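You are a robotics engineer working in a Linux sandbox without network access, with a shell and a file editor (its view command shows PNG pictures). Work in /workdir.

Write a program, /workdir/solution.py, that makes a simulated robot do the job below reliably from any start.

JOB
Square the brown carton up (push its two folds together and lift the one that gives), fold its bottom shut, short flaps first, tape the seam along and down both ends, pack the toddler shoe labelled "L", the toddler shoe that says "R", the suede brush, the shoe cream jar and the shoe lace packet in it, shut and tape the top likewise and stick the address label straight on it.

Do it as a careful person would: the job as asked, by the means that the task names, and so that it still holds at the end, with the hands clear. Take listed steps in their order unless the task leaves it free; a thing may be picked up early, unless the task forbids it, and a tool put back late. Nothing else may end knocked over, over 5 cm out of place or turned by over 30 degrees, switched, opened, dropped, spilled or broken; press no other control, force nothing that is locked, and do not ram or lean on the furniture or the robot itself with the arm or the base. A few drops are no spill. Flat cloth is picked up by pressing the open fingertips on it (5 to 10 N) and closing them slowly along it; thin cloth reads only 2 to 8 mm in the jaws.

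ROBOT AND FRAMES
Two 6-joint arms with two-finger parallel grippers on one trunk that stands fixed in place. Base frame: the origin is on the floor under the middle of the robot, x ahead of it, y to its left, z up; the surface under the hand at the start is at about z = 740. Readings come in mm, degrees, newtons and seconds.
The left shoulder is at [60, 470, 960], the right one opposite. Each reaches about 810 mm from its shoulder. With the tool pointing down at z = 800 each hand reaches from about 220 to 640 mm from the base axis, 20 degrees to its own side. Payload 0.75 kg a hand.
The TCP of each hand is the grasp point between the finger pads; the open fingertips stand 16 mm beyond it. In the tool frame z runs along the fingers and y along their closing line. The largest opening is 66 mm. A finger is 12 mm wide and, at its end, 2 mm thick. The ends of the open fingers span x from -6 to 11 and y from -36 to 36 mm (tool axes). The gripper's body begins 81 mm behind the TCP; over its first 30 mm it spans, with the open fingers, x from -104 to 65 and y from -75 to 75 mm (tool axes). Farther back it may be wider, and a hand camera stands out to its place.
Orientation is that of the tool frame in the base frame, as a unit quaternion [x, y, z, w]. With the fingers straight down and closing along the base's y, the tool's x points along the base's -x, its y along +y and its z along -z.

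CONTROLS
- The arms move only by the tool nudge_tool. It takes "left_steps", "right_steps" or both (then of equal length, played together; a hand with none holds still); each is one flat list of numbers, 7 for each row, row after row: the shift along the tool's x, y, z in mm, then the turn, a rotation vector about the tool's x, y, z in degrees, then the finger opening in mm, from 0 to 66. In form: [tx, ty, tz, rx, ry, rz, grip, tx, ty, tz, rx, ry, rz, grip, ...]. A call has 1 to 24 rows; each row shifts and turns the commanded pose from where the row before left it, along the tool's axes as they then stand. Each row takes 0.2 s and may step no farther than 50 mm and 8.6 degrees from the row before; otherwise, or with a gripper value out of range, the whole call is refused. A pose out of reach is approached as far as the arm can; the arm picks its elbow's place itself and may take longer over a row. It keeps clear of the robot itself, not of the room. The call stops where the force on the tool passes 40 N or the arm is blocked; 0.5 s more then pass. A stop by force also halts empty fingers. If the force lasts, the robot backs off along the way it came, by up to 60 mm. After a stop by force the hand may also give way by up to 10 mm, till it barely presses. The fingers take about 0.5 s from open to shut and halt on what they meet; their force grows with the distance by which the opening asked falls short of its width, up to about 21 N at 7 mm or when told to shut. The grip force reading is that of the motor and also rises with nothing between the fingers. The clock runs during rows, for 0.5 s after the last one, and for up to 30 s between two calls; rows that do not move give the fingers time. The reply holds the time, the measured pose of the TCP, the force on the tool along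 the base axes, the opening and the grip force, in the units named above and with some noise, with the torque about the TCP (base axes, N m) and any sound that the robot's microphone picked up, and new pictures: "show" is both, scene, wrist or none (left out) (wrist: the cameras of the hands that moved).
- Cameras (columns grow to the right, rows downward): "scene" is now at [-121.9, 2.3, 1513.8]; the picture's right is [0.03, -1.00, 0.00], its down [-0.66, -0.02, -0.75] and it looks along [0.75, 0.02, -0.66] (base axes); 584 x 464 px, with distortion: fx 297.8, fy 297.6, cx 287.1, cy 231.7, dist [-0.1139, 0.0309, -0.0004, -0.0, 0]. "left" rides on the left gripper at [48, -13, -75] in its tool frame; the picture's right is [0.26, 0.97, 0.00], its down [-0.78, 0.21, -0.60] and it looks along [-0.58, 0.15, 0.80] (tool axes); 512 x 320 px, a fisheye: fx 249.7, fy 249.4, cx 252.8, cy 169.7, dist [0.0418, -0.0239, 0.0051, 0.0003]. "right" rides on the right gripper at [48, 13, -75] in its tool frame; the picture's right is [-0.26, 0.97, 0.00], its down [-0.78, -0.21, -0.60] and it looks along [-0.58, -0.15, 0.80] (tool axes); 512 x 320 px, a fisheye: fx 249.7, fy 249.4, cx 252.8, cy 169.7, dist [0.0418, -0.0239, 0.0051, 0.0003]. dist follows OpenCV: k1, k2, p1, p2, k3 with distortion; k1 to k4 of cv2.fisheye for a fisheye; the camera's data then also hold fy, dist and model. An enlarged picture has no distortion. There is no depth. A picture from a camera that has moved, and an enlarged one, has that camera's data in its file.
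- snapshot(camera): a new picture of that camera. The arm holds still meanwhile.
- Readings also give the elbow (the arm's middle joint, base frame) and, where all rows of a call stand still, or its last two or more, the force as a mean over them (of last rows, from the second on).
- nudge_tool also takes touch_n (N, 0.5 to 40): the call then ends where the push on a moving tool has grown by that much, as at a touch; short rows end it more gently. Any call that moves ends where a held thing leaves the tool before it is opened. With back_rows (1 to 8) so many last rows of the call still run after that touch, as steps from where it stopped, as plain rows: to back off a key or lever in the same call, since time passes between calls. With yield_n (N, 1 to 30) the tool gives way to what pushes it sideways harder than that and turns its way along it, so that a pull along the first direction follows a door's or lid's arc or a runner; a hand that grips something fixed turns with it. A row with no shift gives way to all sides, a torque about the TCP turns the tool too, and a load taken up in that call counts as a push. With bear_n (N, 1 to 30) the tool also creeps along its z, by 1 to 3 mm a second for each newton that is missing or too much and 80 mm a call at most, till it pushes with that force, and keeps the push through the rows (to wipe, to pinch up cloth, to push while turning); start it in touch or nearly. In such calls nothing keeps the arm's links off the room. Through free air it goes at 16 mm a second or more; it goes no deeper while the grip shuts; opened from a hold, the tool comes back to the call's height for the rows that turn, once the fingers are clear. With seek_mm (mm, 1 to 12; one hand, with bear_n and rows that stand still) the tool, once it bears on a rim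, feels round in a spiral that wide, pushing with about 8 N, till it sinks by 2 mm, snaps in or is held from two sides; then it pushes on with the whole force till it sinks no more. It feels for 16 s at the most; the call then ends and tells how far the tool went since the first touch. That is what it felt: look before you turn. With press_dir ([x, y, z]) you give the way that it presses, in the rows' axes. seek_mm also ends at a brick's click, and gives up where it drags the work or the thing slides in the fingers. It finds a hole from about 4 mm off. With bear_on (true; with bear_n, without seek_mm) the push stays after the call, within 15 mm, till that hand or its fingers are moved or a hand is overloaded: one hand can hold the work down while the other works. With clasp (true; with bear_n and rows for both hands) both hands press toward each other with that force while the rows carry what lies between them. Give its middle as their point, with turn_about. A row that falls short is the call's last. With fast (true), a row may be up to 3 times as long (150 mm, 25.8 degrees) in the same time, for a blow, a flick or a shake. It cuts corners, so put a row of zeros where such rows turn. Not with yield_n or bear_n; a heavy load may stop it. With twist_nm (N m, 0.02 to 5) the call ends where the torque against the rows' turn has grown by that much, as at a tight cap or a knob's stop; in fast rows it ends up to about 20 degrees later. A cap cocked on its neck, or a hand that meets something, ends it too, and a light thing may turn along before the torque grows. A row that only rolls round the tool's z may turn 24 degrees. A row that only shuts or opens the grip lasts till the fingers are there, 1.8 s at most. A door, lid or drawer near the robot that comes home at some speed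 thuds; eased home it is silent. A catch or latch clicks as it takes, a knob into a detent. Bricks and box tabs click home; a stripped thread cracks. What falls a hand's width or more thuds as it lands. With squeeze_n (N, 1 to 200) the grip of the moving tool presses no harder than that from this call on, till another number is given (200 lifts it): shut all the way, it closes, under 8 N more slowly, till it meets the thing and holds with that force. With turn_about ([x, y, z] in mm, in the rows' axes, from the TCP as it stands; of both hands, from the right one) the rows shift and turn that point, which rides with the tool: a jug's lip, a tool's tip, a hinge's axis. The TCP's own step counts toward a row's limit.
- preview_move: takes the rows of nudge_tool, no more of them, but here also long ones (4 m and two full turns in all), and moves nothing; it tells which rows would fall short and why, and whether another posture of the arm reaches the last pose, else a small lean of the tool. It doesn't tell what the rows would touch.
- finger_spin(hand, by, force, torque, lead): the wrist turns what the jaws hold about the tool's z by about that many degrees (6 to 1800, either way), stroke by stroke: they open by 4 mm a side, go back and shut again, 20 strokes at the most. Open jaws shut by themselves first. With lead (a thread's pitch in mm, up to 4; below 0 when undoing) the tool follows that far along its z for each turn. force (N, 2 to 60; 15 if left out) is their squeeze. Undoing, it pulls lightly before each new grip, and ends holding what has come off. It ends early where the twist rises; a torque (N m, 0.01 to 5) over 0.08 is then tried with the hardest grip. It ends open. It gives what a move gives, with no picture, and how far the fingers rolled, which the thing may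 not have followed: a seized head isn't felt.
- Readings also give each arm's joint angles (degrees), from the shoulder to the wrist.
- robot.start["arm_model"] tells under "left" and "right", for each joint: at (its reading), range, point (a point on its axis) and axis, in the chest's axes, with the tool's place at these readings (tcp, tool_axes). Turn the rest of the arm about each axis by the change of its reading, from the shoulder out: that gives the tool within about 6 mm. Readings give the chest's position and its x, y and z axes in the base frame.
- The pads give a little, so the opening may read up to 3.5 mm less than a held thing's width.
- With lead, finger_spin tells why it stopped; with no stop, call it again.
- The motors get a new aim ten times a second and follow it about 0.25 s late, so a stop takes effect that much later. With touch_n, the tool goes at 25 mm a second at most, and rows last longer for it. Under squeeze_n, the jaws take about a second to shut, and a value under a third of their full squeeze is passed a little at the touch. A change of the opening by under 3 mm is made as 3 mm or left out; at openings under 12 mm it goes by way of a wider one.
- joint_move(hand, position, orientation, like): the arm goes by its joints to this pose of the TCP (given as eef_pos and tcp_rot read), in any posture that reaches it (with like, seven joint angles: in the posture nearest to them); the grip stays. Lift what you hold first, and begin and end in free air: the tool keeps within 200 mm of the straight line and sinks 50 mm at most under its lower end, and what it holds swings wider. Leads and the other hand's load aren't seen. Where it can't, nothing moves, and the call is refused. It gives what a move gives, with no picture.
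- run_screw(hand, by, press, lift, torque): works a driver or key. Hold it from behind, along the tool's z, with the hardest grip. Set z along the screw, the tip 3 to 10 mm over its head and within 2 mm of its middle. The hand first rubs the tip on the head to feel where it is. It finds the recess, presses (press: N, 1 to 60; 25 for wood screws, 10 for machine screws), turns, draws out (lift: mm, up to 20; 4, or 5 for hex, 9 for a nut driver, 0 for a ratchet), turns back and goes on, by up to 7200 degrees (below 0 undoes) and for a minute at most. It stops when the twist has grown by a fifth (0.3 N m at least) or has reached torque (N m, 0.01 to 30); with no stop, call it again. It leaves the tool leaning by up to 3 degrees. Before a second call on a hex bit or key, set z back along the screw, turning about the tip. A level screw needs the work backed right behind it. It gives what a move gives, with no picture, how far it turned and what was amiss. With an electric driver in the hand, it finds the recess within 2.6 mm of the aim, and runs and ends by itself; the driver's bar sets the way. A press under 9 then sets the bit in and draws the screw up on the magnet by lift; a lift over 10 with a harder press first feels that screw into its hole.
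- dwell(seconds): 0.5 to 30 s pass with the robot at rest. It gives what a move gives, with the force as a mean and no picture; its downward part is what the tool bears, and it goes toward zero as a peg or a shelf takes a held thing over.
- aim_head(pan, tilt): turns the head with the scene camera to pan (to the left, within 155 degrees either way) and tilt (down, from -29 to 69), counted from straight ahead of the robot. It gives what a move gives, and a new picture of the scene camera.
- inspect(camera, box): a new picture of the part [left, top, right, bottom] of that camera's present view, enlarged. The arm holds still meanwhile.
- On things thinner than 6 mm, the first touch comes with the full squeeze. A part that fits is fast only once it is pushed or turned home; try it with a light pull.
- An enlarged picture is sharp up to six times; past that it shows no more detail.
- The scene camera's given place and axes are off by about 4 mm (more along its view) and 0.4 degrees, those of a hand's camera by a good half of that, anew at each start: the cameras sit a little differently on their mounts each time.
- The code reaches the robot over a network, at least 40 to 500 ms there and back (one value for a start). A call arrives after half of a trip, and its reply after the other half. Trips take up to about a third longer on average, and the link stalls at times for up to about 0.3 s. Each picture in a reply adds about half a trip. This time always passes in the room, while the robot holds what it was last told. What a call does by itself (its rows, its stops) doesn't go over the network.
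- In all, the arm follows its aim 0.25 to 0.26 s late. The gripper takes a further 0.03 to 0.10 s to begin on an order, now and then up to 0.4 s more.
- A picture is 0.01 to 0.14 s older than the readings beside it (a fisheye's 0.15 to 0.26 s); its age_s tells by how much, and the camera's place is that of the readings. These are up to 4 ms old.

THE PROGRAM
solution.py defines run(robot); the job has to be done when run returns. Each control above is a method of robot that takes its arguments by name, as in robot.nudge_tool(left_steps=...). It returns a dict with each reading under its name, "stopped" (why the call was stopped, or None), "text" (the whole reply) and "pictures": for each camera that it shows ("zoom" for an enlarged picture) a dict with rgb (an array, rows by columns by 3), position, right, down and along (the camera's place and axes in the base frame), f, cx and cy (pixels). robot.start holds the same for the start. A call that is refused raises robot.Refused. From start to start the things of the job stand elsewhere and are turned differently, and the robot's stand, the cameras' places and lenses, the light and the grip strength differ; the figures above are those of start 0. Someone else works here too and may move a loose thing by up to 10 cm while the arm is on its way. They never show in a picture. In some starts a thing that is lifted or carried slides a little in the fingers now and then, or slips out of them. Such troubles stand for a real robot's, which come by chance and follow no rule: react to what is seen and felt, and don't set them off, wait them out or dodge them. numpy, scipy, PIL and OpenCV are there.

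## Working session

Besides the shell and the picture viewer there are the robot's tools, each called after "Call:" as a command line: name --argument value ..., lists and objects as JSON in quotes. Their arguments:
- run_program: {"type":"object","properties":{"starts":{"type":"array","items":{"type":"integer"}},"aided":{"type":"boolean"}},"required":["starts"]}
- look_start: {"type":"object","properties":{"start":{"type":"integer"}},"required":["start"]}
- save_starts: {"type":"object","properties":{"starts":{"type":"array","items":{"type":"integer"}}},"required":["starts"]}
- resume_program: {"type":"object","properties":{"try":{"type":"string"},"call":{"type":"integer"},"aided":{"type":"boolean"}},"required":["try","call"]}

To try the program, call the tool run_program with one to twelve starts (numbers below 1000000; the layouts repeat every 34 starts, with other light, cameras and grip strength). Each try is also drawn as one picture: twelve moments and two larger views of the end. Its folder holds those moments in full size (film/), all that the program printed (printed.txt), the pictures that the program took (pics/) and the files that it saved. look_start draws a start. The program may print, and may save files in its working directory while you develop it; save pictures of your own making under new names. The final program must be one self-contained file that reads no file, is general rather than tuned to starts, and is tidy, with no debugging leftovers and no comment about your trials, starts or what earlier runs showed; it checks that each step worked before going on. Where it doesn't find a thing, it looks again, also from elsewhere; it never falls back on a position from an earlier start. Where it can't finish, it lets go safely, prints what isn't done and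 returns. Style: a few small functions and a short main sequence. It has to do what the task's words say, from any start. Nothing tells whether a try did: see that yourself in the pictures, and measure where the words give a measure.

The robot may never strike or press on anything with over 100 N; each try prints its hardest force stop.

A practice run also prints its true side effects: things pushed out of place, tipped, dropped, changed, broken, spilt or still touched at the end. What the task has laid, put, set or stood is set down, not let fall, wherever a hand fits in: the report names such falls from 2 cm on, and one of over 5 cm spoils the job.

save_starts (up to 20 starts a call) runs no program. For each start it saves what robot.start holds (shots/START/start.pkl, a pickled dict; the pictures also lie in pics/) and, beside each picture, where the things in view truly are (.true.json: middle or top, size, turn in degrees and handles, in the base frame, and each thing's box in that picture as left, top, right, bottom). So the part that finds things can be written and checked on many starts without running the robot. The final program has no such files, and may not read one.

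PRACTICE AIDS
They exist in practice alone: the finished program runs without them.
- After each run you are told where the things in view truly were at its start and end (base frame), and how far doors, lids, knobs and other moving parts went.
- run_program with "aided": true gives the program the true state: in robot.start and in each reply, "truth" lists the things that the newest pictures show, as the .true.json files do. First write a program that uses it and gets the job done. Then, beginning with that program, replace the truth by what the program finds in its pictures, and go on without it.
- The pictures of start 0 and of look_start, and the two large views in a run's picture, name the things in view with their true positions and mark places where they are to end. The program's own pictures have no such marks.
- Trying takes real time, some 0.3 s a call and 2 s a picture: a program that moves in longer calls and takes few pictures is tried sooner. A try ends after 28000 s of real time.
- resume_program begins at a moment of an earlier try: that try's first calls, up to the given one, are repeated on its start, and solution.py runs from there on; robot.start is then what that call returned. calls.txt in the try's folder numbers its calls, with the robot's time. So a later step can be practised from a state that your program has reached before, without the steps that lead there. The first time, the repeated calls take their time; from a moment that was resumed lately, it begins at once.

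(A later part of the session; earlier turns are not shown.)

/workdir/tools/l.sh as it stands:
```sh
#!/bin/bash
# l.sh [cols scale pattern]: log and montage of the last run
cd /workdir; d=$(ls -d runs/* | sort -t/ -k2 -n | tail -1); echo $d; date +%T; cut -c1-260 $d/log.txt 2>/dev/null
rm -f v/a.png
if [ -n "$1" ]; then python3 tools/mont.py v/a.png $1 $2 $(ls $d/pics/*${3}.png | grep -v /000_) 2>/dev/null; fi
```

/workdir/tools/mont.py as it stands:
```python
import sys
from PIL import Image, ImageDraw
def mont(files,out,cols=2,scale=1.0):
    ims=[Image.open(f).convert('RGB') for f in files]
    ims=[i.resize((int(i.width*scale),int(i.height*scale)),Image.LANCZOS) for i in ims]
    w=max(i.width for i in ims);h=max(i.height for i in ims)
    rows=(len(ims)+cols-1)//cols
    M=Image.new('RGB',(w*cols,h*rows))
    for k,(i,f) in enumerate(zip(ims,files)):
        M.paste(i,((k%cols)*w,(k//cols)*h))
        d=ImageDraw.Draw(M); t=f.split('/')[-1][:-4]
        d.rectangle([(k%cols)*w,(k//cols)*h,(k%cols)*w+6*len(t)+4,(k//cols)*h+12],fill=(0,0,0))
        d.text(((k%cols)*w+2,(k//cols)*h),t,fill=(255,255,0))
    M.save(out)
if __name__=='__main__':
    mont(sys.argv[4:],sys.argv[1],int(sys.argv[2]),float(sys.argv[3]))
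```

Call:
resume_program --try "028_start12" --call 20 --aided true

```text
start 12: the program ran to its end; ended at 124 s after 41 calls; force stops 1, the hardest at 40 N; side effects: pc carton back bottom is still touched; picture: runs/031_start12/film.png
truly, at the start (base frame, mm): brown carton middle [441.0, 100.0, 742.0], turned -90.0 degrees; toddler shoe middle [371.0, 385.0, 762.0], turned 0.0 degrees; brown carton inside top [396.0, 100.0, 828.0], turned -90.0 degrees; toddler shoe middle [669.0, 396.0, 762.0], turned -71.0 degrees; suede brush middle [504.0, 267.0, 754.0], turned -34.0 degrees; shoe cream jar middle [558.0, 453.0, 759.0], turned -73.0 degrees; shoe lace packet middle [606.0, 263.0, 751.0], turned -88.0 degrees; address label middle [511.0, -450.0, 815.0], turned -90.0 degrees; brown carton back bottom flap middle [347.0, -70.0, 752.0], turned to 0.0 degrees (shut 90.0, open 0.0); brown carton back wall middle [441.0, -70.0, 752.0], turned to 178.0 degrees (shut 90.0, open 0.0); brown carton front bottom flap middle [347.0, 100.0, 742.0], turned to 0.0 degrees (shut 90.0, open 0.0); brown carton back top flap middle [535.0, -70.0, 752.0], turned to 0.0 degrees (shut 90.0, open 0.0); brown carton left bottom flap middle [351.0, 135.0, 749.0], turned to 0.0 degrees (shut 90.0, open 0.0); brown carton left wall middle [441.0, 135.0, 749.0], turned to 2.0 degrees (shut 90.0, open 0.0); red tape gun middle [455.0, -298.0, 769.0], turned 5.0 degrees; brown carton front top flap middle [535.0, 100.0, 742.0], turned to 0.0 degrees (shut 90.0, open 0.0)
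truly, at the end (base frame, mm): brown carton middle [369.0, -54.0, 876.0], turned -27.0 degrees; toddler shoe middle [371.0, 385.0, 762.0], turned 0.0 degrees; brown carton inside top [408.0, 23.0, 922.0], turned -27.0 degrees; toddler shoe middle [669.0, 396.0, 762.0], turned -71.0 degrees; suede brush middle [504.0, 268.0, 754.0], turned -34.0 degrees; shoe cream jar middle [558.0, 453.0, 759.0], turned -73.0 degrees; shoe lace packet middle [606.0, 263.0, 751.0], turned -88.0 degrees; address label middle [511.0, -450.0, 815.0], turned -90.0 degrees; brown carton back bottom flap middle [464.0, 93.0, 972.0], turned to -2.9 degrees (shut 90.0, open 0.0); brown carton back wall middle [464.0, 91.0, 878.0], turned to 96.6 degrees (shut 90.0, open 0.0); brown carton right bottom flap middle [501.0, -22.0, 957.0], turned to 40.4 degrees (shut 90.0, open 0.0); brown carton left bottom flap middle [308.0, 72.0, 967.0], turned to 1.4 degrees (shut 90.0, open 0.0); brown carton front bottom flap middle [368.0, -56.0, 970.0], turned to -1.4 degrees (shut 90.0, open 0.0); brown carton right wall middle [525.0, -36.0, 877.0], turned to 83.4 degrees (shut 90.0, open 0.0); brown carton left wall middle [308.0, 74.0, 877.0], turned to 83.4 degrees (shut 90.0, open 0.0); brown carton back top flap middle [464.0, 92.0, 784.0], turned to 0.9 degrees (shut 90.0, open 0.0)
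truly, parts that move: brown carton back bottom flap turns from 90 (shut) to 0 (open) degrees: 0 at the start, -5.8 to 0.9 on the way, -2.9 at the end; brown carton back wall turns from 90 (shut) to 0 (open) degrees: 178 at the start, 83.4 to 178 on the way, 96.6 at the end; brown carton front bottom flap turns from 90 (shut) to 0 (open) degrees: 0 at the start, -3.1 to 1.2 on the way, -1.4 at the end; brown carton back top flap turns from 90 (shut) to 0 (open) degrees: 0 at the start, 0 to 1.5 on the way, 0.9 at the end; brown carton left bottom flap turns from 90 (shut) to 0 (open) degrees: 0 at the start, 0 to 1.5 on the way, 1.4 at the end; brown carton left wall turns from 90 (shut) to 0 (open) degrees: 2 at the start, 2 to 96.6 on the way, 83.4 at the end; brown carton front top flap turns from 90 (shut) to 0 (open) degrees: 0 at the start, 0 to 0 on the way, 0 at the end; brown carton right wall turns from 90 (shut) to 0 (open) degrees: 91.4 at the start, 80.1 to 96.6 on the way, 83.4 at the end
```

```bash
cd /workdir; tools/l.sh 3 0.6 zoom | grep -v room
```

```text
runs/031_start12
22:27:33
#21  l [438 119 934] off [ 1.2 -5.7 22.2] [-2.4 -2.   0.1] F [-8  3 22] w 0.0 q [ 40  16  99  14  34 -29]
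#25  r [328 -52 834] off [-1.9  0.8 -5.7] [-0.7  0.4 -0. ] F [ 2  3 -5] w 0.0 q [ 49  29 126 -23 -42  10]
#26  r [378  29 830] off [-10.5   0.5  -9.5] [-1.1  0.5  1.3] F [-7 -6  3] w 0.0 q [ 60  39 105  21 -28 -14]
    btf=0 bw=91 c [449, 103, 742] y-91 t0 c inside [404, 104, 828] y-91 tNone fbf=1 kbf=0 lw=89 rbf=80 rtf=-0 rw=89
    btf=0 bw=91 c [449, 103, 742] y-91 t0 c inside [404, 104, 828] y-91 tNone kbf=0 lbf=0 ltf=0 lw=89 rbf=40 rw=89
== mark locked call 27 t 52.8
     [('back ', [448, 79, 913], 99.2), ('right', [445, -29, 827], 80.8), ('left ', [451, 214, 828], 80.8)]
#35  l [338  90 914] off [ 0.5 -0.6 -0.9] [0.4 0.  0.2] F [-1  4  5] w 40.0 q [  74   29  130 -133   72   75]
#36  l [337  90 915] off [ 0.1 -0.6 -0.1] [-0.1 -0.   0.1] F [-1  2  3] w 2.9 q [  74   29  130 -133   72   75]
    btf=0 bw=98 c [453, 103, 744] y-91 t2 c inside [406, 104, 829] y-91 tNone fbf=1 kbf=-4 lbf=0 lw=82 rbf=40 rw=82
== mark pinch call 36 t 67.9
#37  l [ 469   31 1003] off [ 1.1  5.5 -3.9] [ 0.9  0.2 -0.1] F [-11  10  -4] w 2.6 q [ 44  37  48  12  72 -35]
    bw=100 c [305, 19, 877] y-78 t84 c inside [385, 35, 930] y-78 tNone fbf=1 kbf=-6 lbf=0 lw=80 rbf=40 rtf=-0 rw=80
     [('back ', [478, 25, 895], 99.9), ('right', [416, -97, 885], 80.1), ('left ', [367, 141, 887], 80.1)]
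#38  l [470  31 984] off [2.7 5.6 5.8] [-0.2 -0.1  0.5] F [ 8 -5 14] w 2.9 q [ 44  36  54  12  66 -36]
    bw=97 c [298, 7, 876] y-78 t90 c inside [383, 25, 921] y-78 tNone fbf=1 kbf=-3 lbf=0 lw=83 rbf=40 rtf=-0 rw=83
     [('right', [410, -104, 876], 83.4), ('back ', [471, 23, 876], 96.6), ('left ', [360, 134, 876], 83.4)]
== mark stood call 38 t 75.0
#43 STOP stopped in row 23 (right hand): the force on the tool passed its limit at 40 N (the readin r [402 -51 973] off [ 4.  15.  57.3] [ 6.9 -2.3 -1. ] F [-3 -3  1] w 0.0 q [ 40  24  79  34  60 -75]
#43  r [402 -51 973] off [0. 0. 0.] [0. 0. 0.] F [-3 -3  1] w 0.0 q [ 40  24  79  34  60 -75]
    bw=96 c [305, 17, 876] y-79 t90 c inside [390, 33, 921] y-79 tNone fbf=1 kbf=-6 lbf=0 lw=84 rbf=57 rtf=-0 rw=84
    btf=2 bw=93 c [309, 5, 876] y-78 t90 c inside [394, 23, 921] y-78 tNone fbf=1 kbf=-2 lbf=0 lw=87 rbf=65 rw=87
#48  l [399  98 985] off [ 8.3 10.7  6. ] [ 0.1 -0.5  1.7] F [ 0 -3  8] w 2.6 q [ 58  21  79 -27  68  75]
    btf=1 bw=94 c [425, -74, 876] y9 t90 c inside [411, 11, 921] y9 tNone fbf=1 kbf=-1 lbf=0 lw=86 rbf=53 rw=86
     [('back ', [409, 99, 876], 93.8), ('left ', [297, -7, 876], 86.2), ('right', [537, 32, 876], 86.2)]
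#54  r [309  -8 935] off [ 9.5  4.5 23.2] [ 2.  -2.9  0.6] F [ 3  4 25] w 0.0 q [ 70  25  83 -28  60  75]
    bw=83 c [466, -61, 876] y12 t90 c inside [448, 24, 921] y12 tNone fbf=-3 kbf=1 lbf=2 ltf=0 lw=97 rbf=41 rw=97
    btf=1 bw=94 c [437, -70, 876] y12 t90 c inside [419, 15, 921] y12 tNone fbf=-1 kbf=-0 lbf=2 lw=86 rbf=41 rw=86
#59  l [456  95 987] off [ 8.8 15.1  8.3] [-0.2 -0.2  1.8] F [0 1 4] w 2.9 q [ 48  22  78 -13  54  26]
    btf=1 bw=97 c [369, -54, 876] y-27 t89 c inside [408, 23, 922] y-27 tNone fbf=-1 kbf=-3 lbf=1 lw=83 rbf=40 rw=83
     [('back ', [464, 92, 879], 96.6), ('right', [525, -36, 878], 83.4), ('left ', [308, 74, 878], 83.4)]
== mark end call 61 t 124.2
```

View /workdir/v/a.png

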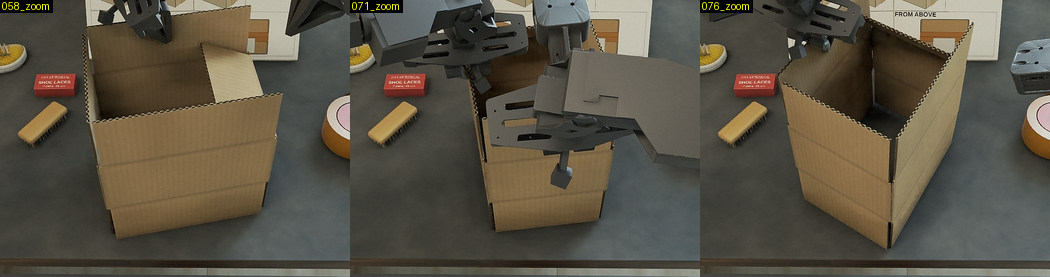

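```bash
cd /workdir; ls dev tools; wc -l dev/*.py
```

```text
dev:
base.py
c12.py
e1.py
e10.py
e11.py
e12.py
e13.py
e14.py
e15.py
e16.py
e2.py
e3.py
e4.py
e5.py
e6.py
e7.py
e8.py
e9.py
j1.py
j2.py
kin.py
x1.py

tools:
b.py
cal1.py
cal2.py
cal3.py
cal4.py
col.py
dry.py
l.sh
lay.py
mont.py
t.py
tr.py
  191 dev/base.py
   24 dev/c12.py
   42 dev/e1.py
   23 dev/e10.py
   22 dev/e11.py
   15 dev/e12.py
    8 dev/e13.py
   10 dev/e14.py
   22 dev/e15.py
   21 dev/e16.py
   15 dev/e2.py
   24 dev/e3.py
   16 dev/e4.py
   26 dev/e5.py
    8 dev/e6.py
   17 dev/e7.py
   18 dev/e8.py
   10 dev/e9.py
   31 dev/j1.py
   66 dev/j2.py
  178 dev/kin.py
   15 dev/x1.py
  802 total
```

```bash
cd /workdir; cat dev/kin.py dev/base.py
```

```text
import numpy as np
import cv2
from scipy.spatial.transform import Rotation as Rot
from scipy.optimize import least_squares

TABLE = 740.0
UP = np.array([0.0, 0.0, 1.0])
JOINT_LIMITS = np.array([[-175, 175], [-104, 70], [2, 178], [-175, 175], [-105, 126], [-175, 175]], float)


def vec(*a):
    return np.array(a, float)


def unit(v):
    v = np.asarray(v, float)
    return v / np.linalg.norm(v)


def turn(axis, degrees):
    return Rot.from_rotvec(unit(axis) * np.radians(degrees)).as_matrix()


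def rotvec(m):
    return Rot.from_matrix(m).as_rotvec(degrees=True)


def from_rotvec(v):
    return Rot.from_rotvec(np.asarray(v, float), degrees=True).as_matrix()


def axes(z, x=None, y=None):
    """Rotation matrix with the given z axis, and its x or y axis as near as may be to the one given."""
    z = unit(z)
    if x is None:
        x = np.cross(y, z)
    x = unit(np.asarray(x, float) - z * np.dot(x, z))
    return np.c_[x, np.cross(z, x), z]


def pose(p=(0, 0, 0), r=None):
    t = np.eye(4)
    t[:3, 3] = p
    if r is not None:
        t[:3, :3] = r
    return t


def inv(t):
    return pose(-t[:3, :3].T @ t[:3, 3], t[:3, :3].T)


def at(t, p):
    return np.asarray(p, float) @ t[:3, :3].T + t[:3, 3]


def shifted(t, d):
    return pose(t[:3, 3] + d, t[:3, :3])


def blend(a, b, s):
    return pose(a[:3, 3] + s * (b[:3, 3] - a[:3, 3]), a[:3, :3] @ from_rotvec(s * rotvec(a[:3, :3].T @ b[:3, :3])))


UPPER, FORE, HAND, BEND = 305.9, 300.0, 200.0, 11.31


def shoulder(side):
    return vec(60, 470 * side, 960)


def arm_frames(side, q):
    """Frames after each joint, and the TCP last. side is 1 for the left arm and -1 for the right."""
    ry, rz = (lambda a: turn((0, 1, 0), a)), (lambda a: turn((0, 0, 1), a))
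    f1 = pose(shoulder(side), rz(-side * q[0]))
    f2 = f1 @ pose(r=ry(q[1]))
    f3 = f2 @ pose(ry(BEND) @ vec(0, 0, UPPER), ry(q[2]))
    f4 = f3 @ pose(r=rz(-side * q[3]))
    f5 = f4 @ pose((0, 0, FORE), ry(q[4]))
    f6 = f5 @ pose(r=rz(-side * q[5]))
    return [f1, f2, f3, f4, f5, f6, f6 @ pose((0, 0, HAND))]


def arm_postures(side, t):
    """The joint angles (elbow up, wrist either way) that give the TCP pose t."""
    w = t[:3, 3] - HAND * t[:3, 2] - shoulder(side)
    d = np.linalg.norm(w)
    if not 100 < d < UPPER + FORE - 0.5:
        return []
    q1 = -side * np.degrees(np.arctan2(w[1], w[0]))
    lean = np.degrees(np.arctan2(np.hypot(w[0], w[1]), w[2]) - np.arccos((UPPER ** 2 + d * d - FORE ** 2) / (2 * UPPER * d)))
    q3 = BEND + np.degrees(np.arccos((d * d - UPPER ** 2 - FORE ** 2) / (2 * UPPER * FORE)))
    q2 = lean - BEND
    m = (turn(UP, -side * q1) @ turn((0, 1, 0), q2 + q3)).T @ t[:3, :3]
    out = []
    for s in (1, -1):
        q5 = s * np.degrees(np.arccos(np.clip(m[2, 2], -1, 1)))
        q4 = -side * np.degrees(np.arctan2(s * m[1, 2], s * m[0, 2]))
        q6 = -side * np.degrees(np.arctan2(s * m[2, 1], -s * m[2, 0]))
        out.append(vec(q1, q2, q3, q4, q5, q6))
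    return out


def joint_room(q):
    return float(np.min(np.minimum(q - JOINT_LIMITS[:, 0], JOINT_LIMITS[:, 1] - q)))


class View:
    """A picture with its camera's model."""

    def __init__(self, pic):
        self.rgb = np.ascontiguousarray(pic['rgb'])
        self.f = vec(pic['f'], pic.get('fy', pic['f']))
        self.c = vec(pic['cx'], pic['cy'])
        self.model = pic.get('model')
        self.dist = np.asarray(pic.get('dist', np.zeros(5)), float)
        r = Rot.from_matrix(np.c_[pic['right'], pic['down'], pic['along']]).as_matrix()
        self.pose = pose(pic['position'], r)

    def project(self, points):
        p = at(inv(self.pose), np.atleast_2d(points))
        k = self.dist
        if self.model == 'fisheye':
            r = np.hypot(p[:, 0], p[:, 1]) + 1e-9
            a = np.arctan2(r, p[:, 2])
            b = np.minimum(a, 1.5) ** 2
            xy = p[:, :2] * (a * (1 + b * (k[0] + b * (k[1] + b * (k[2] + b * k[3])))) / r)[:, None]
        else:
            x, y = (p[:, :2] / np.maximum(p[:, 2:], 1e-3)).T
            r2 = np.minimum(x * x + y * y, 4)
            g = 1 + r2 * (k[0] + r2 * (k[1] + r2 * k[4]))
            xy = np.c_[x * g + 2 * k[2] * x * y + k[3] * (r2 + 2 * x * x), y * g + k[2] * (r2 + 2 * y * y) + 2 * k[3] * x * y]
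        return xy * self.f + self.c

    def rays(self, pixels):
        d = (np.atleast_2d(np.asarray(pixels, float)) - self.c) / self.f
        k = self.dist
        if self.model == 'fisheye':
            rd = np.hypot(d[:, 0], d[:, 1]) + 1e-9
            a = rd.copy()
            for _ in range(8):
                b = a * a
                a = rd / (1 + b * (k[0] + b * (k[1] + b * (k[2] + b * k[3]))))
            v = np.c_[d * (np.sin(a) / rd)[:, None], np.cos(a)]
        else:
            xy = cv2.undistortPoints(d[:, None], np.eye(3), k)[:, 0]
            v = np.c_[xy, np.ones(len(d))]
            v /= np.linalg.norm(v, axis=1)[:, None]
        return v @ self.pose[:3, :3].T

    def on_plane(self, pixels, z):
        v = self.rays(pixels)
        o = self.pose[:3, 3]
        return o + v * ((z - o[2]) / v[:, 2])[:, None]

    def flat(self, frame, xs, ys):
        """The picture as it falls on the xy plane of frame: rows follow xs and columns ys."""
        gx, gy = np.meshgrid(xs, ys, indexing='ij')
        uv = self.project(at(frame, np.c_[gx.ravel(), gy.ravel(), np.zeros(gx.size)])).astype(np.float32)
        return cv2.remap(self.rgb, uv[:, 0].reshape(gx.shape), uv[:, 1].reshape(gx.shape), cv2.INTER_LINEAR)


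def path_postures(side, poses):
    """For each wrist posture, the joint angles along the poses and the least room to a limit on the way, best first."""
    all_qs = [arm_postures(side, t) for t in poses]
    if not all(all_qs):
        return []
    found = []
    for q in all_qs[0]:
        track = []
        for qs in all_qs:
            q = min((q + (c - q + 180) % 360 - 180 for c in qs), key=lambda c, q=q: np.abs(c - q).sum())
            track.append(q)
        track = np.array(track)
        stretch = 2 * (track[:, 2].min() - BEND - 12)
        jump = 60 - np.abs(np.diff(track, axis=0)).max() if len(track) > 1 else 60
        found.append((min(joint_room(track), stretch, jump), track))
    return sorted(found, key=lambda f: -f[0])
import json, pickle, time
np.set_printoptions(precision=1, suppress=True, linewidth=200)
SIDE = {'left': 1, 'right': -1}


def log(*a):
    with open('log.txt', 'a') as f:
        print(*a, file=f)


HOME = vec(10, 0, 105, 0, 75, 0)


class Arm:
    def __init__(self, hand, reply):
        self.hand, self.side = hand, SIDE[hand]
        self.zero, self.shift = np.zeros(6), np.zeros(3)
        self.grip = 66.0
        self.read(reply)
        self.sent = self.raw
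        self.q = self.joints.copy()
        self.aim = self.raw
        self.drag = np.zeros(6)
        self.trim = np.zeros(6)

    def read(self, r):
        self.raw = pose(r[self.hand + '_eef_pos'], Rot.from_quat(r[self.hand + '_tcp_rot']).as_matrix())
        self.joints = np.delete(r[self.hand + '_joint angles'], 2)
        self.force, self.width = np.array(r[self.hand + '_contact_force']), r[self.hand + '_gripper_width']

    def true(self, q):
        return shifted(arm_frames(self.side, q + self.zero)[-1], self.shift)

    @property
    def tcp(self):
        return self.true(self.joints) @ inv(arm_frames(self.side, self.joints)[-1]) @ self.raw

    def solve(self, t, near=None):
        near = self.q if near is None else near
        qs = [q - self.zero for q in arm_postures(self.side, shifted(t, -self.shift))]
        qs = [near + (q - near + 180) % 360 - 180 for q in qs]
        return min(qs, key=lambda q: np.abs(q - near).sum()) if qs else None

    def lead(self, t):
        q = self.solve(t)
        if q is None or joint_room(q) < 0:
            raise RuntimeError(f'{self.hand} out of reach {t[:3,3]} {q}')
        self.drag = np.clip(self.drag + (q - self.q) / 0.4, -1, 1)
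        self.trim = self.trim * np.exp(-np.abs(q - self.q).max() / 15)
        self.q, self.aim = q, t
        f = arm_frames(self.side, q)
        load = sum(m * np.hypot(*(f[i][:2, 3] - f[0][:2, 3])) for i, m in ((2, 0.0085), (4, 0.0060), (6, 0.0045)))
        band = vec(0.13, 0.55 + 0.06 * load, 0.35, 0.05, 0.2, 0.15)
        bias = vec(0, 0.9 - 0.225 * load, 0, 0, -0.17, 0)
        return arm_frames(self.side, q + bias + band * self.drag + self.trim)[-1]


class Rig:
    def __init__(self, robot, state=None):
        self.robot, self.last, self.calls = robot, robot.start, 0
        self.arm = {h: Arm(h, robot.start) for h in SIDE}
        self.mem = {}
        self.states = {}
        self.trace = []
        self.reply = robot.start
        if state:
            self.mem, self.calls = state['mem'], state['calls']
            for h in SIDE:
                self.arm[h].__dict__.update(state['arm'][h])
        self.L, self.R = self.arm['left'], self.arm['right']

    def mark(self, name):
        if 'left_eef_pos' not in self.reply:
            self.call('dwell', seconds=0.5)
        self.states[name] = pickle.dumps(dict(arm={h: a.__dict__ for h, a in self.arm.items()}, mem=self.mem, calls=self.calls))
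        pickle.dump(self.states, open('states.pkl', 'wb'))
        log('== mark', name, 'call', self.calls, 't', self.last['time_s'])

    def call(self, name, **kw):
        r = getattr(self.robot, name)(**kw)
        self.calls += 1
        if 'left_eef_pos' in r:
            self.last = r
            for a in self.arm.values():
                a.read(r)
        self.reply = r
        self.trace.append(dict(n=self.calls, name=name, arm={h: dict(a.__dict__, tcp=a.tcp) for h, a in self.arm.items()}, r={k: v for k, v in r.items() if k != 'pictures'}))
        return r

    def dump(self):
        pickle.dump(self.trace, open('trace.pkl', 'wb'))

    def say(self, hand, tag=''):
        a, r = self.arm[hand], self.last
        t = a.tcp
        extra = [l for l in r['text'].split('\n') if not l.startswith(('left', 'right', 'chest', 'head', 'time_s', 'stops so far', 'stopped in'))]
        log(f'#{self.calls} {tag} {hand[0]}', np.round(t[:3, 3]).astype(int), 'off', t[:3, 3] - a.aim[:3, 3], rotvec(t[:3, :3] @ a.aim[:3, :3].T), 'F', np.round(a.force).astype(int),
            'w', a.width, 'q', np.round(a.joints).astype(int), *extra)

    def truth(self, word):
        return [t for t in self.reply.get('truth') or self.last.get('truth', []) if word in t['name']]

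    def tell(self, *words):
        def one(t):
            n = t['name'].replace('brown carton', 'c')
            if 'now' in t:
                return ''.join(w[0] for w in n.split()[1:]).replace('bb', 'kb', 1 if 'back' in n else 0) + f"={t['now']:.0f}"
            return f"{n} {[int(x) for x in t.get('centre', t.get('top'))]} y{t['yaw']:.0f} t{t.get('tilt')}"
        log('   ', ' '.join(sorted(one(t) for w in words for t in self.truth(w))))

    def move(self, speed=150.0, spin=40.0, grip=None, rest=0, **kw):
        """Lead the hands through lists of poses."""
        paths = {h: kw.pop(h) for h in SIDE if h in kw}
        paths = {h: [p] if isinstance(p, np.ndarray) else list(p) for h, p in paths.items()}
        for h in paths:
            if grip is not None:
                self.arm[h].grip = grip.get(h, self.arm[h].grip) if isinstance(grip, dict) else grip
        steps, prev = [], {h: self.arm[h].aim for h in paths}
        for k in range(max(map(len, paths.values()))):
            goal = {h: p[min(k, len(p) - 1)] for h, p in paths.items()}
            n = max(max(np.linalg.norm(goal[h][:3, 3] - prev[h][:3, 3]) / min(speed * 0.2, 35), np.linalg.norm(rotvec(prev[h][:3, :3].T @ goal[h][:3, :3])) / min(spin * 0.2, 6.5)) for h in paths)
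            n = max(int(np.ceil(n - 1e-6)), 1)
            steps += [{h: blend(prev[h], goal[h], (i + 1) / n) for h in paths} for i in range(n)]
            prev = goal
        steps += [prev] * rest
        for k in range(0, len(steps), 24):
            rows = {}
            for h in paths:
                a = self.arm[h]
                rows[h + '_steps'] = []
                for s in steps[k:k + 24]:
                    c = a.lead(s[h])
                    d, a.sent = inv(a.sent) @ c, c
                    rows[h + '_steps'] += [round(float(x), 4) for x in (*d[:3, 3], *rotvec(d[:3, :3]), a.grip)]
            r = self.call('nudge_tool', **rows, **kw)
            if r['stopped']:
                for h in paths:
                    self.say(h, 'STOP ' + r['stopped'][:90])
                    a = self.arm[h]
                    a.sent, a.aim, a.q = a.raw, a.tcp, a.joints.copy()
                return r['stopped']

    def settle(self, *hands, tries=2, tol=1.5):
        for _ in range(tries):
            off = [h for h in hands if np.linalg.norm(self.arm[h].tcp[:3, 3] - self.arm[h].aim[:3, 3]) > tol]
            if not off:
                return
            for h in off:
                a = self.arm[h]
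                a.trim = a.trim + 0.9 * (a.q - a.solve(a.tcp))
            self.move(**{h: self.arm[h].aim for h in off}, rest=1)

    def swing(self, hand, t, near=None):
        a = self.arm[hand]
        if near is not None:
            a.q = a.solve(t, np.asarray(near, float))
        a.trim = np.zeros(6)
        a.sent = a.lead(t)
        self.call('joint_move', hand=hand, position=a.sent[:3, 3].tolist(), orientation=Rot.from_matrix(a.sent[:3, :3]).as_quat().tolist(), like=[float(x) for x in np.insert(a.q, 2, 0)])

    def jaws(self, hand, width, rest=1, **kw):
        self.move(**{hand: self.arm[hand].aim}, grip=width, rest=rest, **kw)

    def snap(self, cam):
        return View(self.call('snapshot', camera=cam)['pictures'][cam])

    def head(self, pan, tilt):
        self.scene = View(self.call('aim_head', pan=pan, tilt=tilt)['pictures']['scene'])
        self.mem['scene'] = {k: v for k, v in self.reply['pictures']['scene'].items() if k != 'rgb'}
        return self.scene

    def zoom(self, point, half, cam='scene', view=None):
        v = view or View(dict(self.mem['scene'], rgb=np.zeros((464, 584, 3), np.uint8)))
        u = v.project(point)[0]
        s = half * v.f[0] / np.linalg.norm(point - v.pose[:3, 3])
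        h, w = v.rgb.shape[:2]
        s = min(s, h / 2 - 1)
        u = np.clip(u, [s * w / h, s], [w - s * w / h, h - s])
        return View(self.call('inspect', camera=cam, box=[int(u[0] - s * w / h), int(u[1] - s), int(u[0] + s * w / h), int(u[1] + s)])['pictures']['zoom'])


DOWN = axes(-UP, x=(-1, 0, 0))


def run(robot):
    g = Rig(robot, pickle.loads(STATE) if STATE else None)
    try:
        main(g)
    finally:
        g.mark('end')
        g.dump()
```

```bash
cd /workdir; cat dev/c12.py dev/j1.py dev/j2.py
```

```text
def begin(g):
    g.R.zero, g.R.shift = vec(.8,.3,-.1,-2.3,-1,1), vec(-3.3,1,.6)
    g.L.zero, g.L.shift = vec(-.5,.2,-.5,2.2,3,-1.4), vec(7.3,3.6,-.2)
    g.head(0,52)
def tool(tip,z,y=None,x=None):
    r=axes(z,x=x,y=y)
    return pose(np.asarray(tip,float)-16*r[:,2],r)
def lean(az,el):
    """direction pointing to azimuth az, el degrees below the level"""
    a,e=np.radians([az,el]); return vec(np.cos(a)*np.cos(e),np.sin(a)*np.cos(e),-np.sin(e))
def clasp_hand(s,psi,gap,point=(0,0,0),lean=35,flip=1):
    u=vec(np.sin(np.radians(psi)),0,np.cos(np.radians(psi))); l=np.radians(lean)
    return tool(vec(*point)+vec(0,s*(120+gap),0),-np.sin(l)*u-s*np.cos(l)*vec(0,1,0),x=-u*flip)
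def go(g,hand,path,**kw):
    """joint move to the start of a path, in the posture that suits the whole path"""
    a=g.arm[hand]; p=path_postures(a.side,path)
    if not p: raise RuntimeError(f'{hand} no path {[(t[:3,3].round().tolist()) for t in path if not arm_postures(a.side,t)]}')
    p.sort(key=lambda f: np.abs(f[1][0]-a.q).max()+np.abs(f[1][:,3]).mean()+30*max(0,12-f[0]))
    log('   room',hand,[int(x[0]) for x in p],'from',a.q.round(),'to',p[0][1][0].round(),'end',p[0][1][-1].round())
    g.swing(hand,path[0],near=p[0][1][0])
def walls(g): log('    ',[(x['name'][13:18],[int(c) for c in x['centre']],x.get('now')) for x in g.truth('wall')])

def note(g,*a):
    if isinstance(getattr(type(g.robot),'world',None),dict): g.robot.world['carton']=a
def point(tip, az, el, roll=0):
    r = turn(UP, az) @ turn((0, 1, 0), el - 90) @ DOWN @ turn(UP, roll)
    return pose(np.asarray(tip, float) - 16 * r[:, 2], r)

def flat_frame(x, y, yaw):
    return pose((x, y, TABLE), turn(UP, yaw))

def back(t, d):
    return t @ pose((0, 0, -d))

def square(g, F):
    stop = F @ point((-15, 122, -2), -90, 62, -90)
    def fold(a, gap=0):
        c, s = np.cos(np.radians(a)), np.sin(np.radians(a))
        return F @ point((-15, -116 - 170 * c - gap, max(172 * s - 4, 7)), 90 - 40 * s, 68 - 20 * s, 90 - 40 * s)
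    arc = [fold(a) for a in range(4, 81, 4)]
    go(g, 'left', [shifted(stop, UP * 200), stop])
    go(g, 'right', [shifted(fold(0, 14), UP * 200), fold(0, 14)] + arc)
    out = at(F, (0, 8, 0)) - F[:3, 3]
    g.move(left=shifted(stop, out + UP * 25), right=shifted(fold(0, 16), UP * 20), grip=0); g.settle('left', 'right')
    g.move(left=shifted(stop, out), right=fold(0, 16), speed=30, rest=1); g.settle('right'); g.say('left')
    g.move(left=stop, right=fold(0, -2), speed=20, rest=1); g.say('left'); g.say('right'); g.tell('wall')
    for k in range(4):
        g.move(right=arc[k+1], speed=40, rest=1); g.say('left'); g.say('right'); walls(g)
    g.move(right=arc[5:], speed=70, rest=1); g.say('left'); g.say('right'); g.tell('carton')
    top = lambda y, z: F @ point((0, y, z), -60, 62)
    g.move(left=[shifted(stop, 4 * out + UP * 40), shifted(stop, 9 * out + UP * 150), F @ point((0, 150, 240), -75, 62, -45), top(-20, 220)], grip=0); g.settle('left'); g.tell('carton')
    g.move(left=top(-20, 163), speed=30, rest=1); g.say('left'); g.tell('carton')
    g.move(left=top(22, 165), right=[fold(85), fold(88)], speed=40, rest=1); g.say('left'); g.tell('carton')
    return F @ pose((0, 0, 88.5), axes((-1, 0, 0), x=UP))

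def flap_tip(C, wall, a, r, along=0, off=6):
    """wall: azimuth of the wall's outward normal in C"""
    d, h = (120, 47) if wall % 180 else (85, 50.5)
    s, c = np.sin(np.radians(a)), np.cos(np.radians(a))
    return C @ pose(r=turn(UP, wall)) @ pose((d - r * s + off * c, along, h + r * c + off * s))

def lock(g, C, F):
    def P(a):
        return pose(flap_tip(C, 270, a, np.interp(a, [30, 95], [66, 56]), 5)[:3, 3], F[:3, :3]) @ point((0, 0, 0), np.interp(a, [0, 95], [70, 50]), 24)
    arc = [P(a) for a in range(-15, 96, 11)]
    away = C[:3, 1] * -50
    g.move(right=shifted(g.R.aim, away), left=shifted(g.L.aim, -UP * 7 - C[:3, 1] * 4), rest=1); g.say('left'); go(g, 'right', [shifted(arc[0], away + UP * 30)] + arc)
    g.move(right=arc[0]); g.settle('right'); g.say('right')
    g.move(right=arc, speed=40, rest=2, show='both'); g.say('right'); g.tell('carton')
    g.move(right=[P(60), P(10), shifted(P(0), away * 2 + UP * 100)], rest=2); g.tell('carton')

def standing(x, y, yaw, lift=0):
    return pose((x, y, TABLE + 137 + lift), turn(UP, yaw))

PINCH = pose((86.75, -20, 95), turn((1, 0, 0), -25)) @ pose((0, 0, 16), axes(-UP, x=(0, 1, 0)))

def stand_up(g, C, S):
    def K(s, lift):
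        k = pose(C[:3, 3] + (S[:3, 3] - C[:3, 3]) * s, blend(C, S, s)[:3, :3])
        low = min(at(k, (x, 0, z))[2] for x in (-88.5, 88.5) for z in (-137, 0))
        return shifted(k, UP * (TABLE + lift - low))
    way = [K(s, min(200 * s, 20)) @ PINCH for s in np.linspace(0.1, 1, 10)]
    T = C @ PINCH
    g.move(left=[shifted(g.L.aim, UP * 60), shifted(g.L.aim, UP * 80 + C[:3, 1] * 120 + C[:3, 2] * 80)], grip=0)
    go(g, 'left', [shifted(back(T, 70), C[:3, 1] * 60 + UP * 50), back(T, 70), T] + way)
    g.move(left=back(T, 65), grip=40, rest=1); g.settle('left'); walls(g)
    g.move(left=T, rest=1); g.settle('left'); g.say('left')
    g.jaws('left', 0, rest=2); g.say('left'); g.tell('carton')
    g.mark('pinch')
    g.move(left=way, speed=100, rest=1); g.say('left'); g.tell('carton'); walls(g)
    g.move(left=shifted(S, -8 * UP) @ PINCH, speed=40, rest=2); g.say('left'); g.tell('carton'); walls(g)

def carry(g, A, B):
    g.move(left=[shifted(blend(A, B, s), UP * 20) @ PINCH for s in np.linspace(0, 1, 7)], speed=100, rest=1)
    g.move(left=shifted(B, -8 * UP) @ PINCH, speed=40, rest=2); g.say('left'); g.tell('carton'); walls(g)

def fold_short(g, C, wall, hand='right', last=135):
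    def P(a):
        return pose(flap_tip(C, wall, a, np.interp(a, [40, 135], [64, 44]), 0, 7)[:3, 3], C[:3, :3]) @ point((0, 0, 0), wall + 180, np.interp(a, [0, 135], [48, 63]))
    arc = [P(a) for a in np.linspace(-15, last, 13)]
    go(g, hand, [back(arc[0], 80)] + arc)
    g.move(**{hand: arc[0]}, grip=0); g.settle(hand)
    g.move(**{hand: arc}, speed=45, rest=2, show='both'); g.say(hand); g.tell('carton')
    g.move(**{hand: [P(100), back(P(100), 140)]}, rest=2, show='both'); g.tell('carton')

def main(g):
    F = flat_frame(447, 102, -1)
    C = F @ pose((0, 0, 88.5), axes((-1, 0, 0), x=UP))
    note(g, C); lock(g, C, F)
    g.mark('locked')
    A, B, W = standing(380, 20, 12), standing(390, 0, 98), standing(395, 10, 62)
    stand_up(g, C, A)
    g.mark('stood')
    note(g, A); fold_short(g, A, 270)
    g.zoom(A[:3, 3], 200)
    go(g, 'right', [point((220, -200, 1030), 70, 90)]); carry(g, A, B)
    note(g, B); fold_short(g, B, 90)
    g.zoom(A[:3, 3], 200)
    go(g, 'right', [point((200, -220, 1030), 70, 90)])
    carry(g, B, W)
    g.zoom(A[:3, 3], 200)
```

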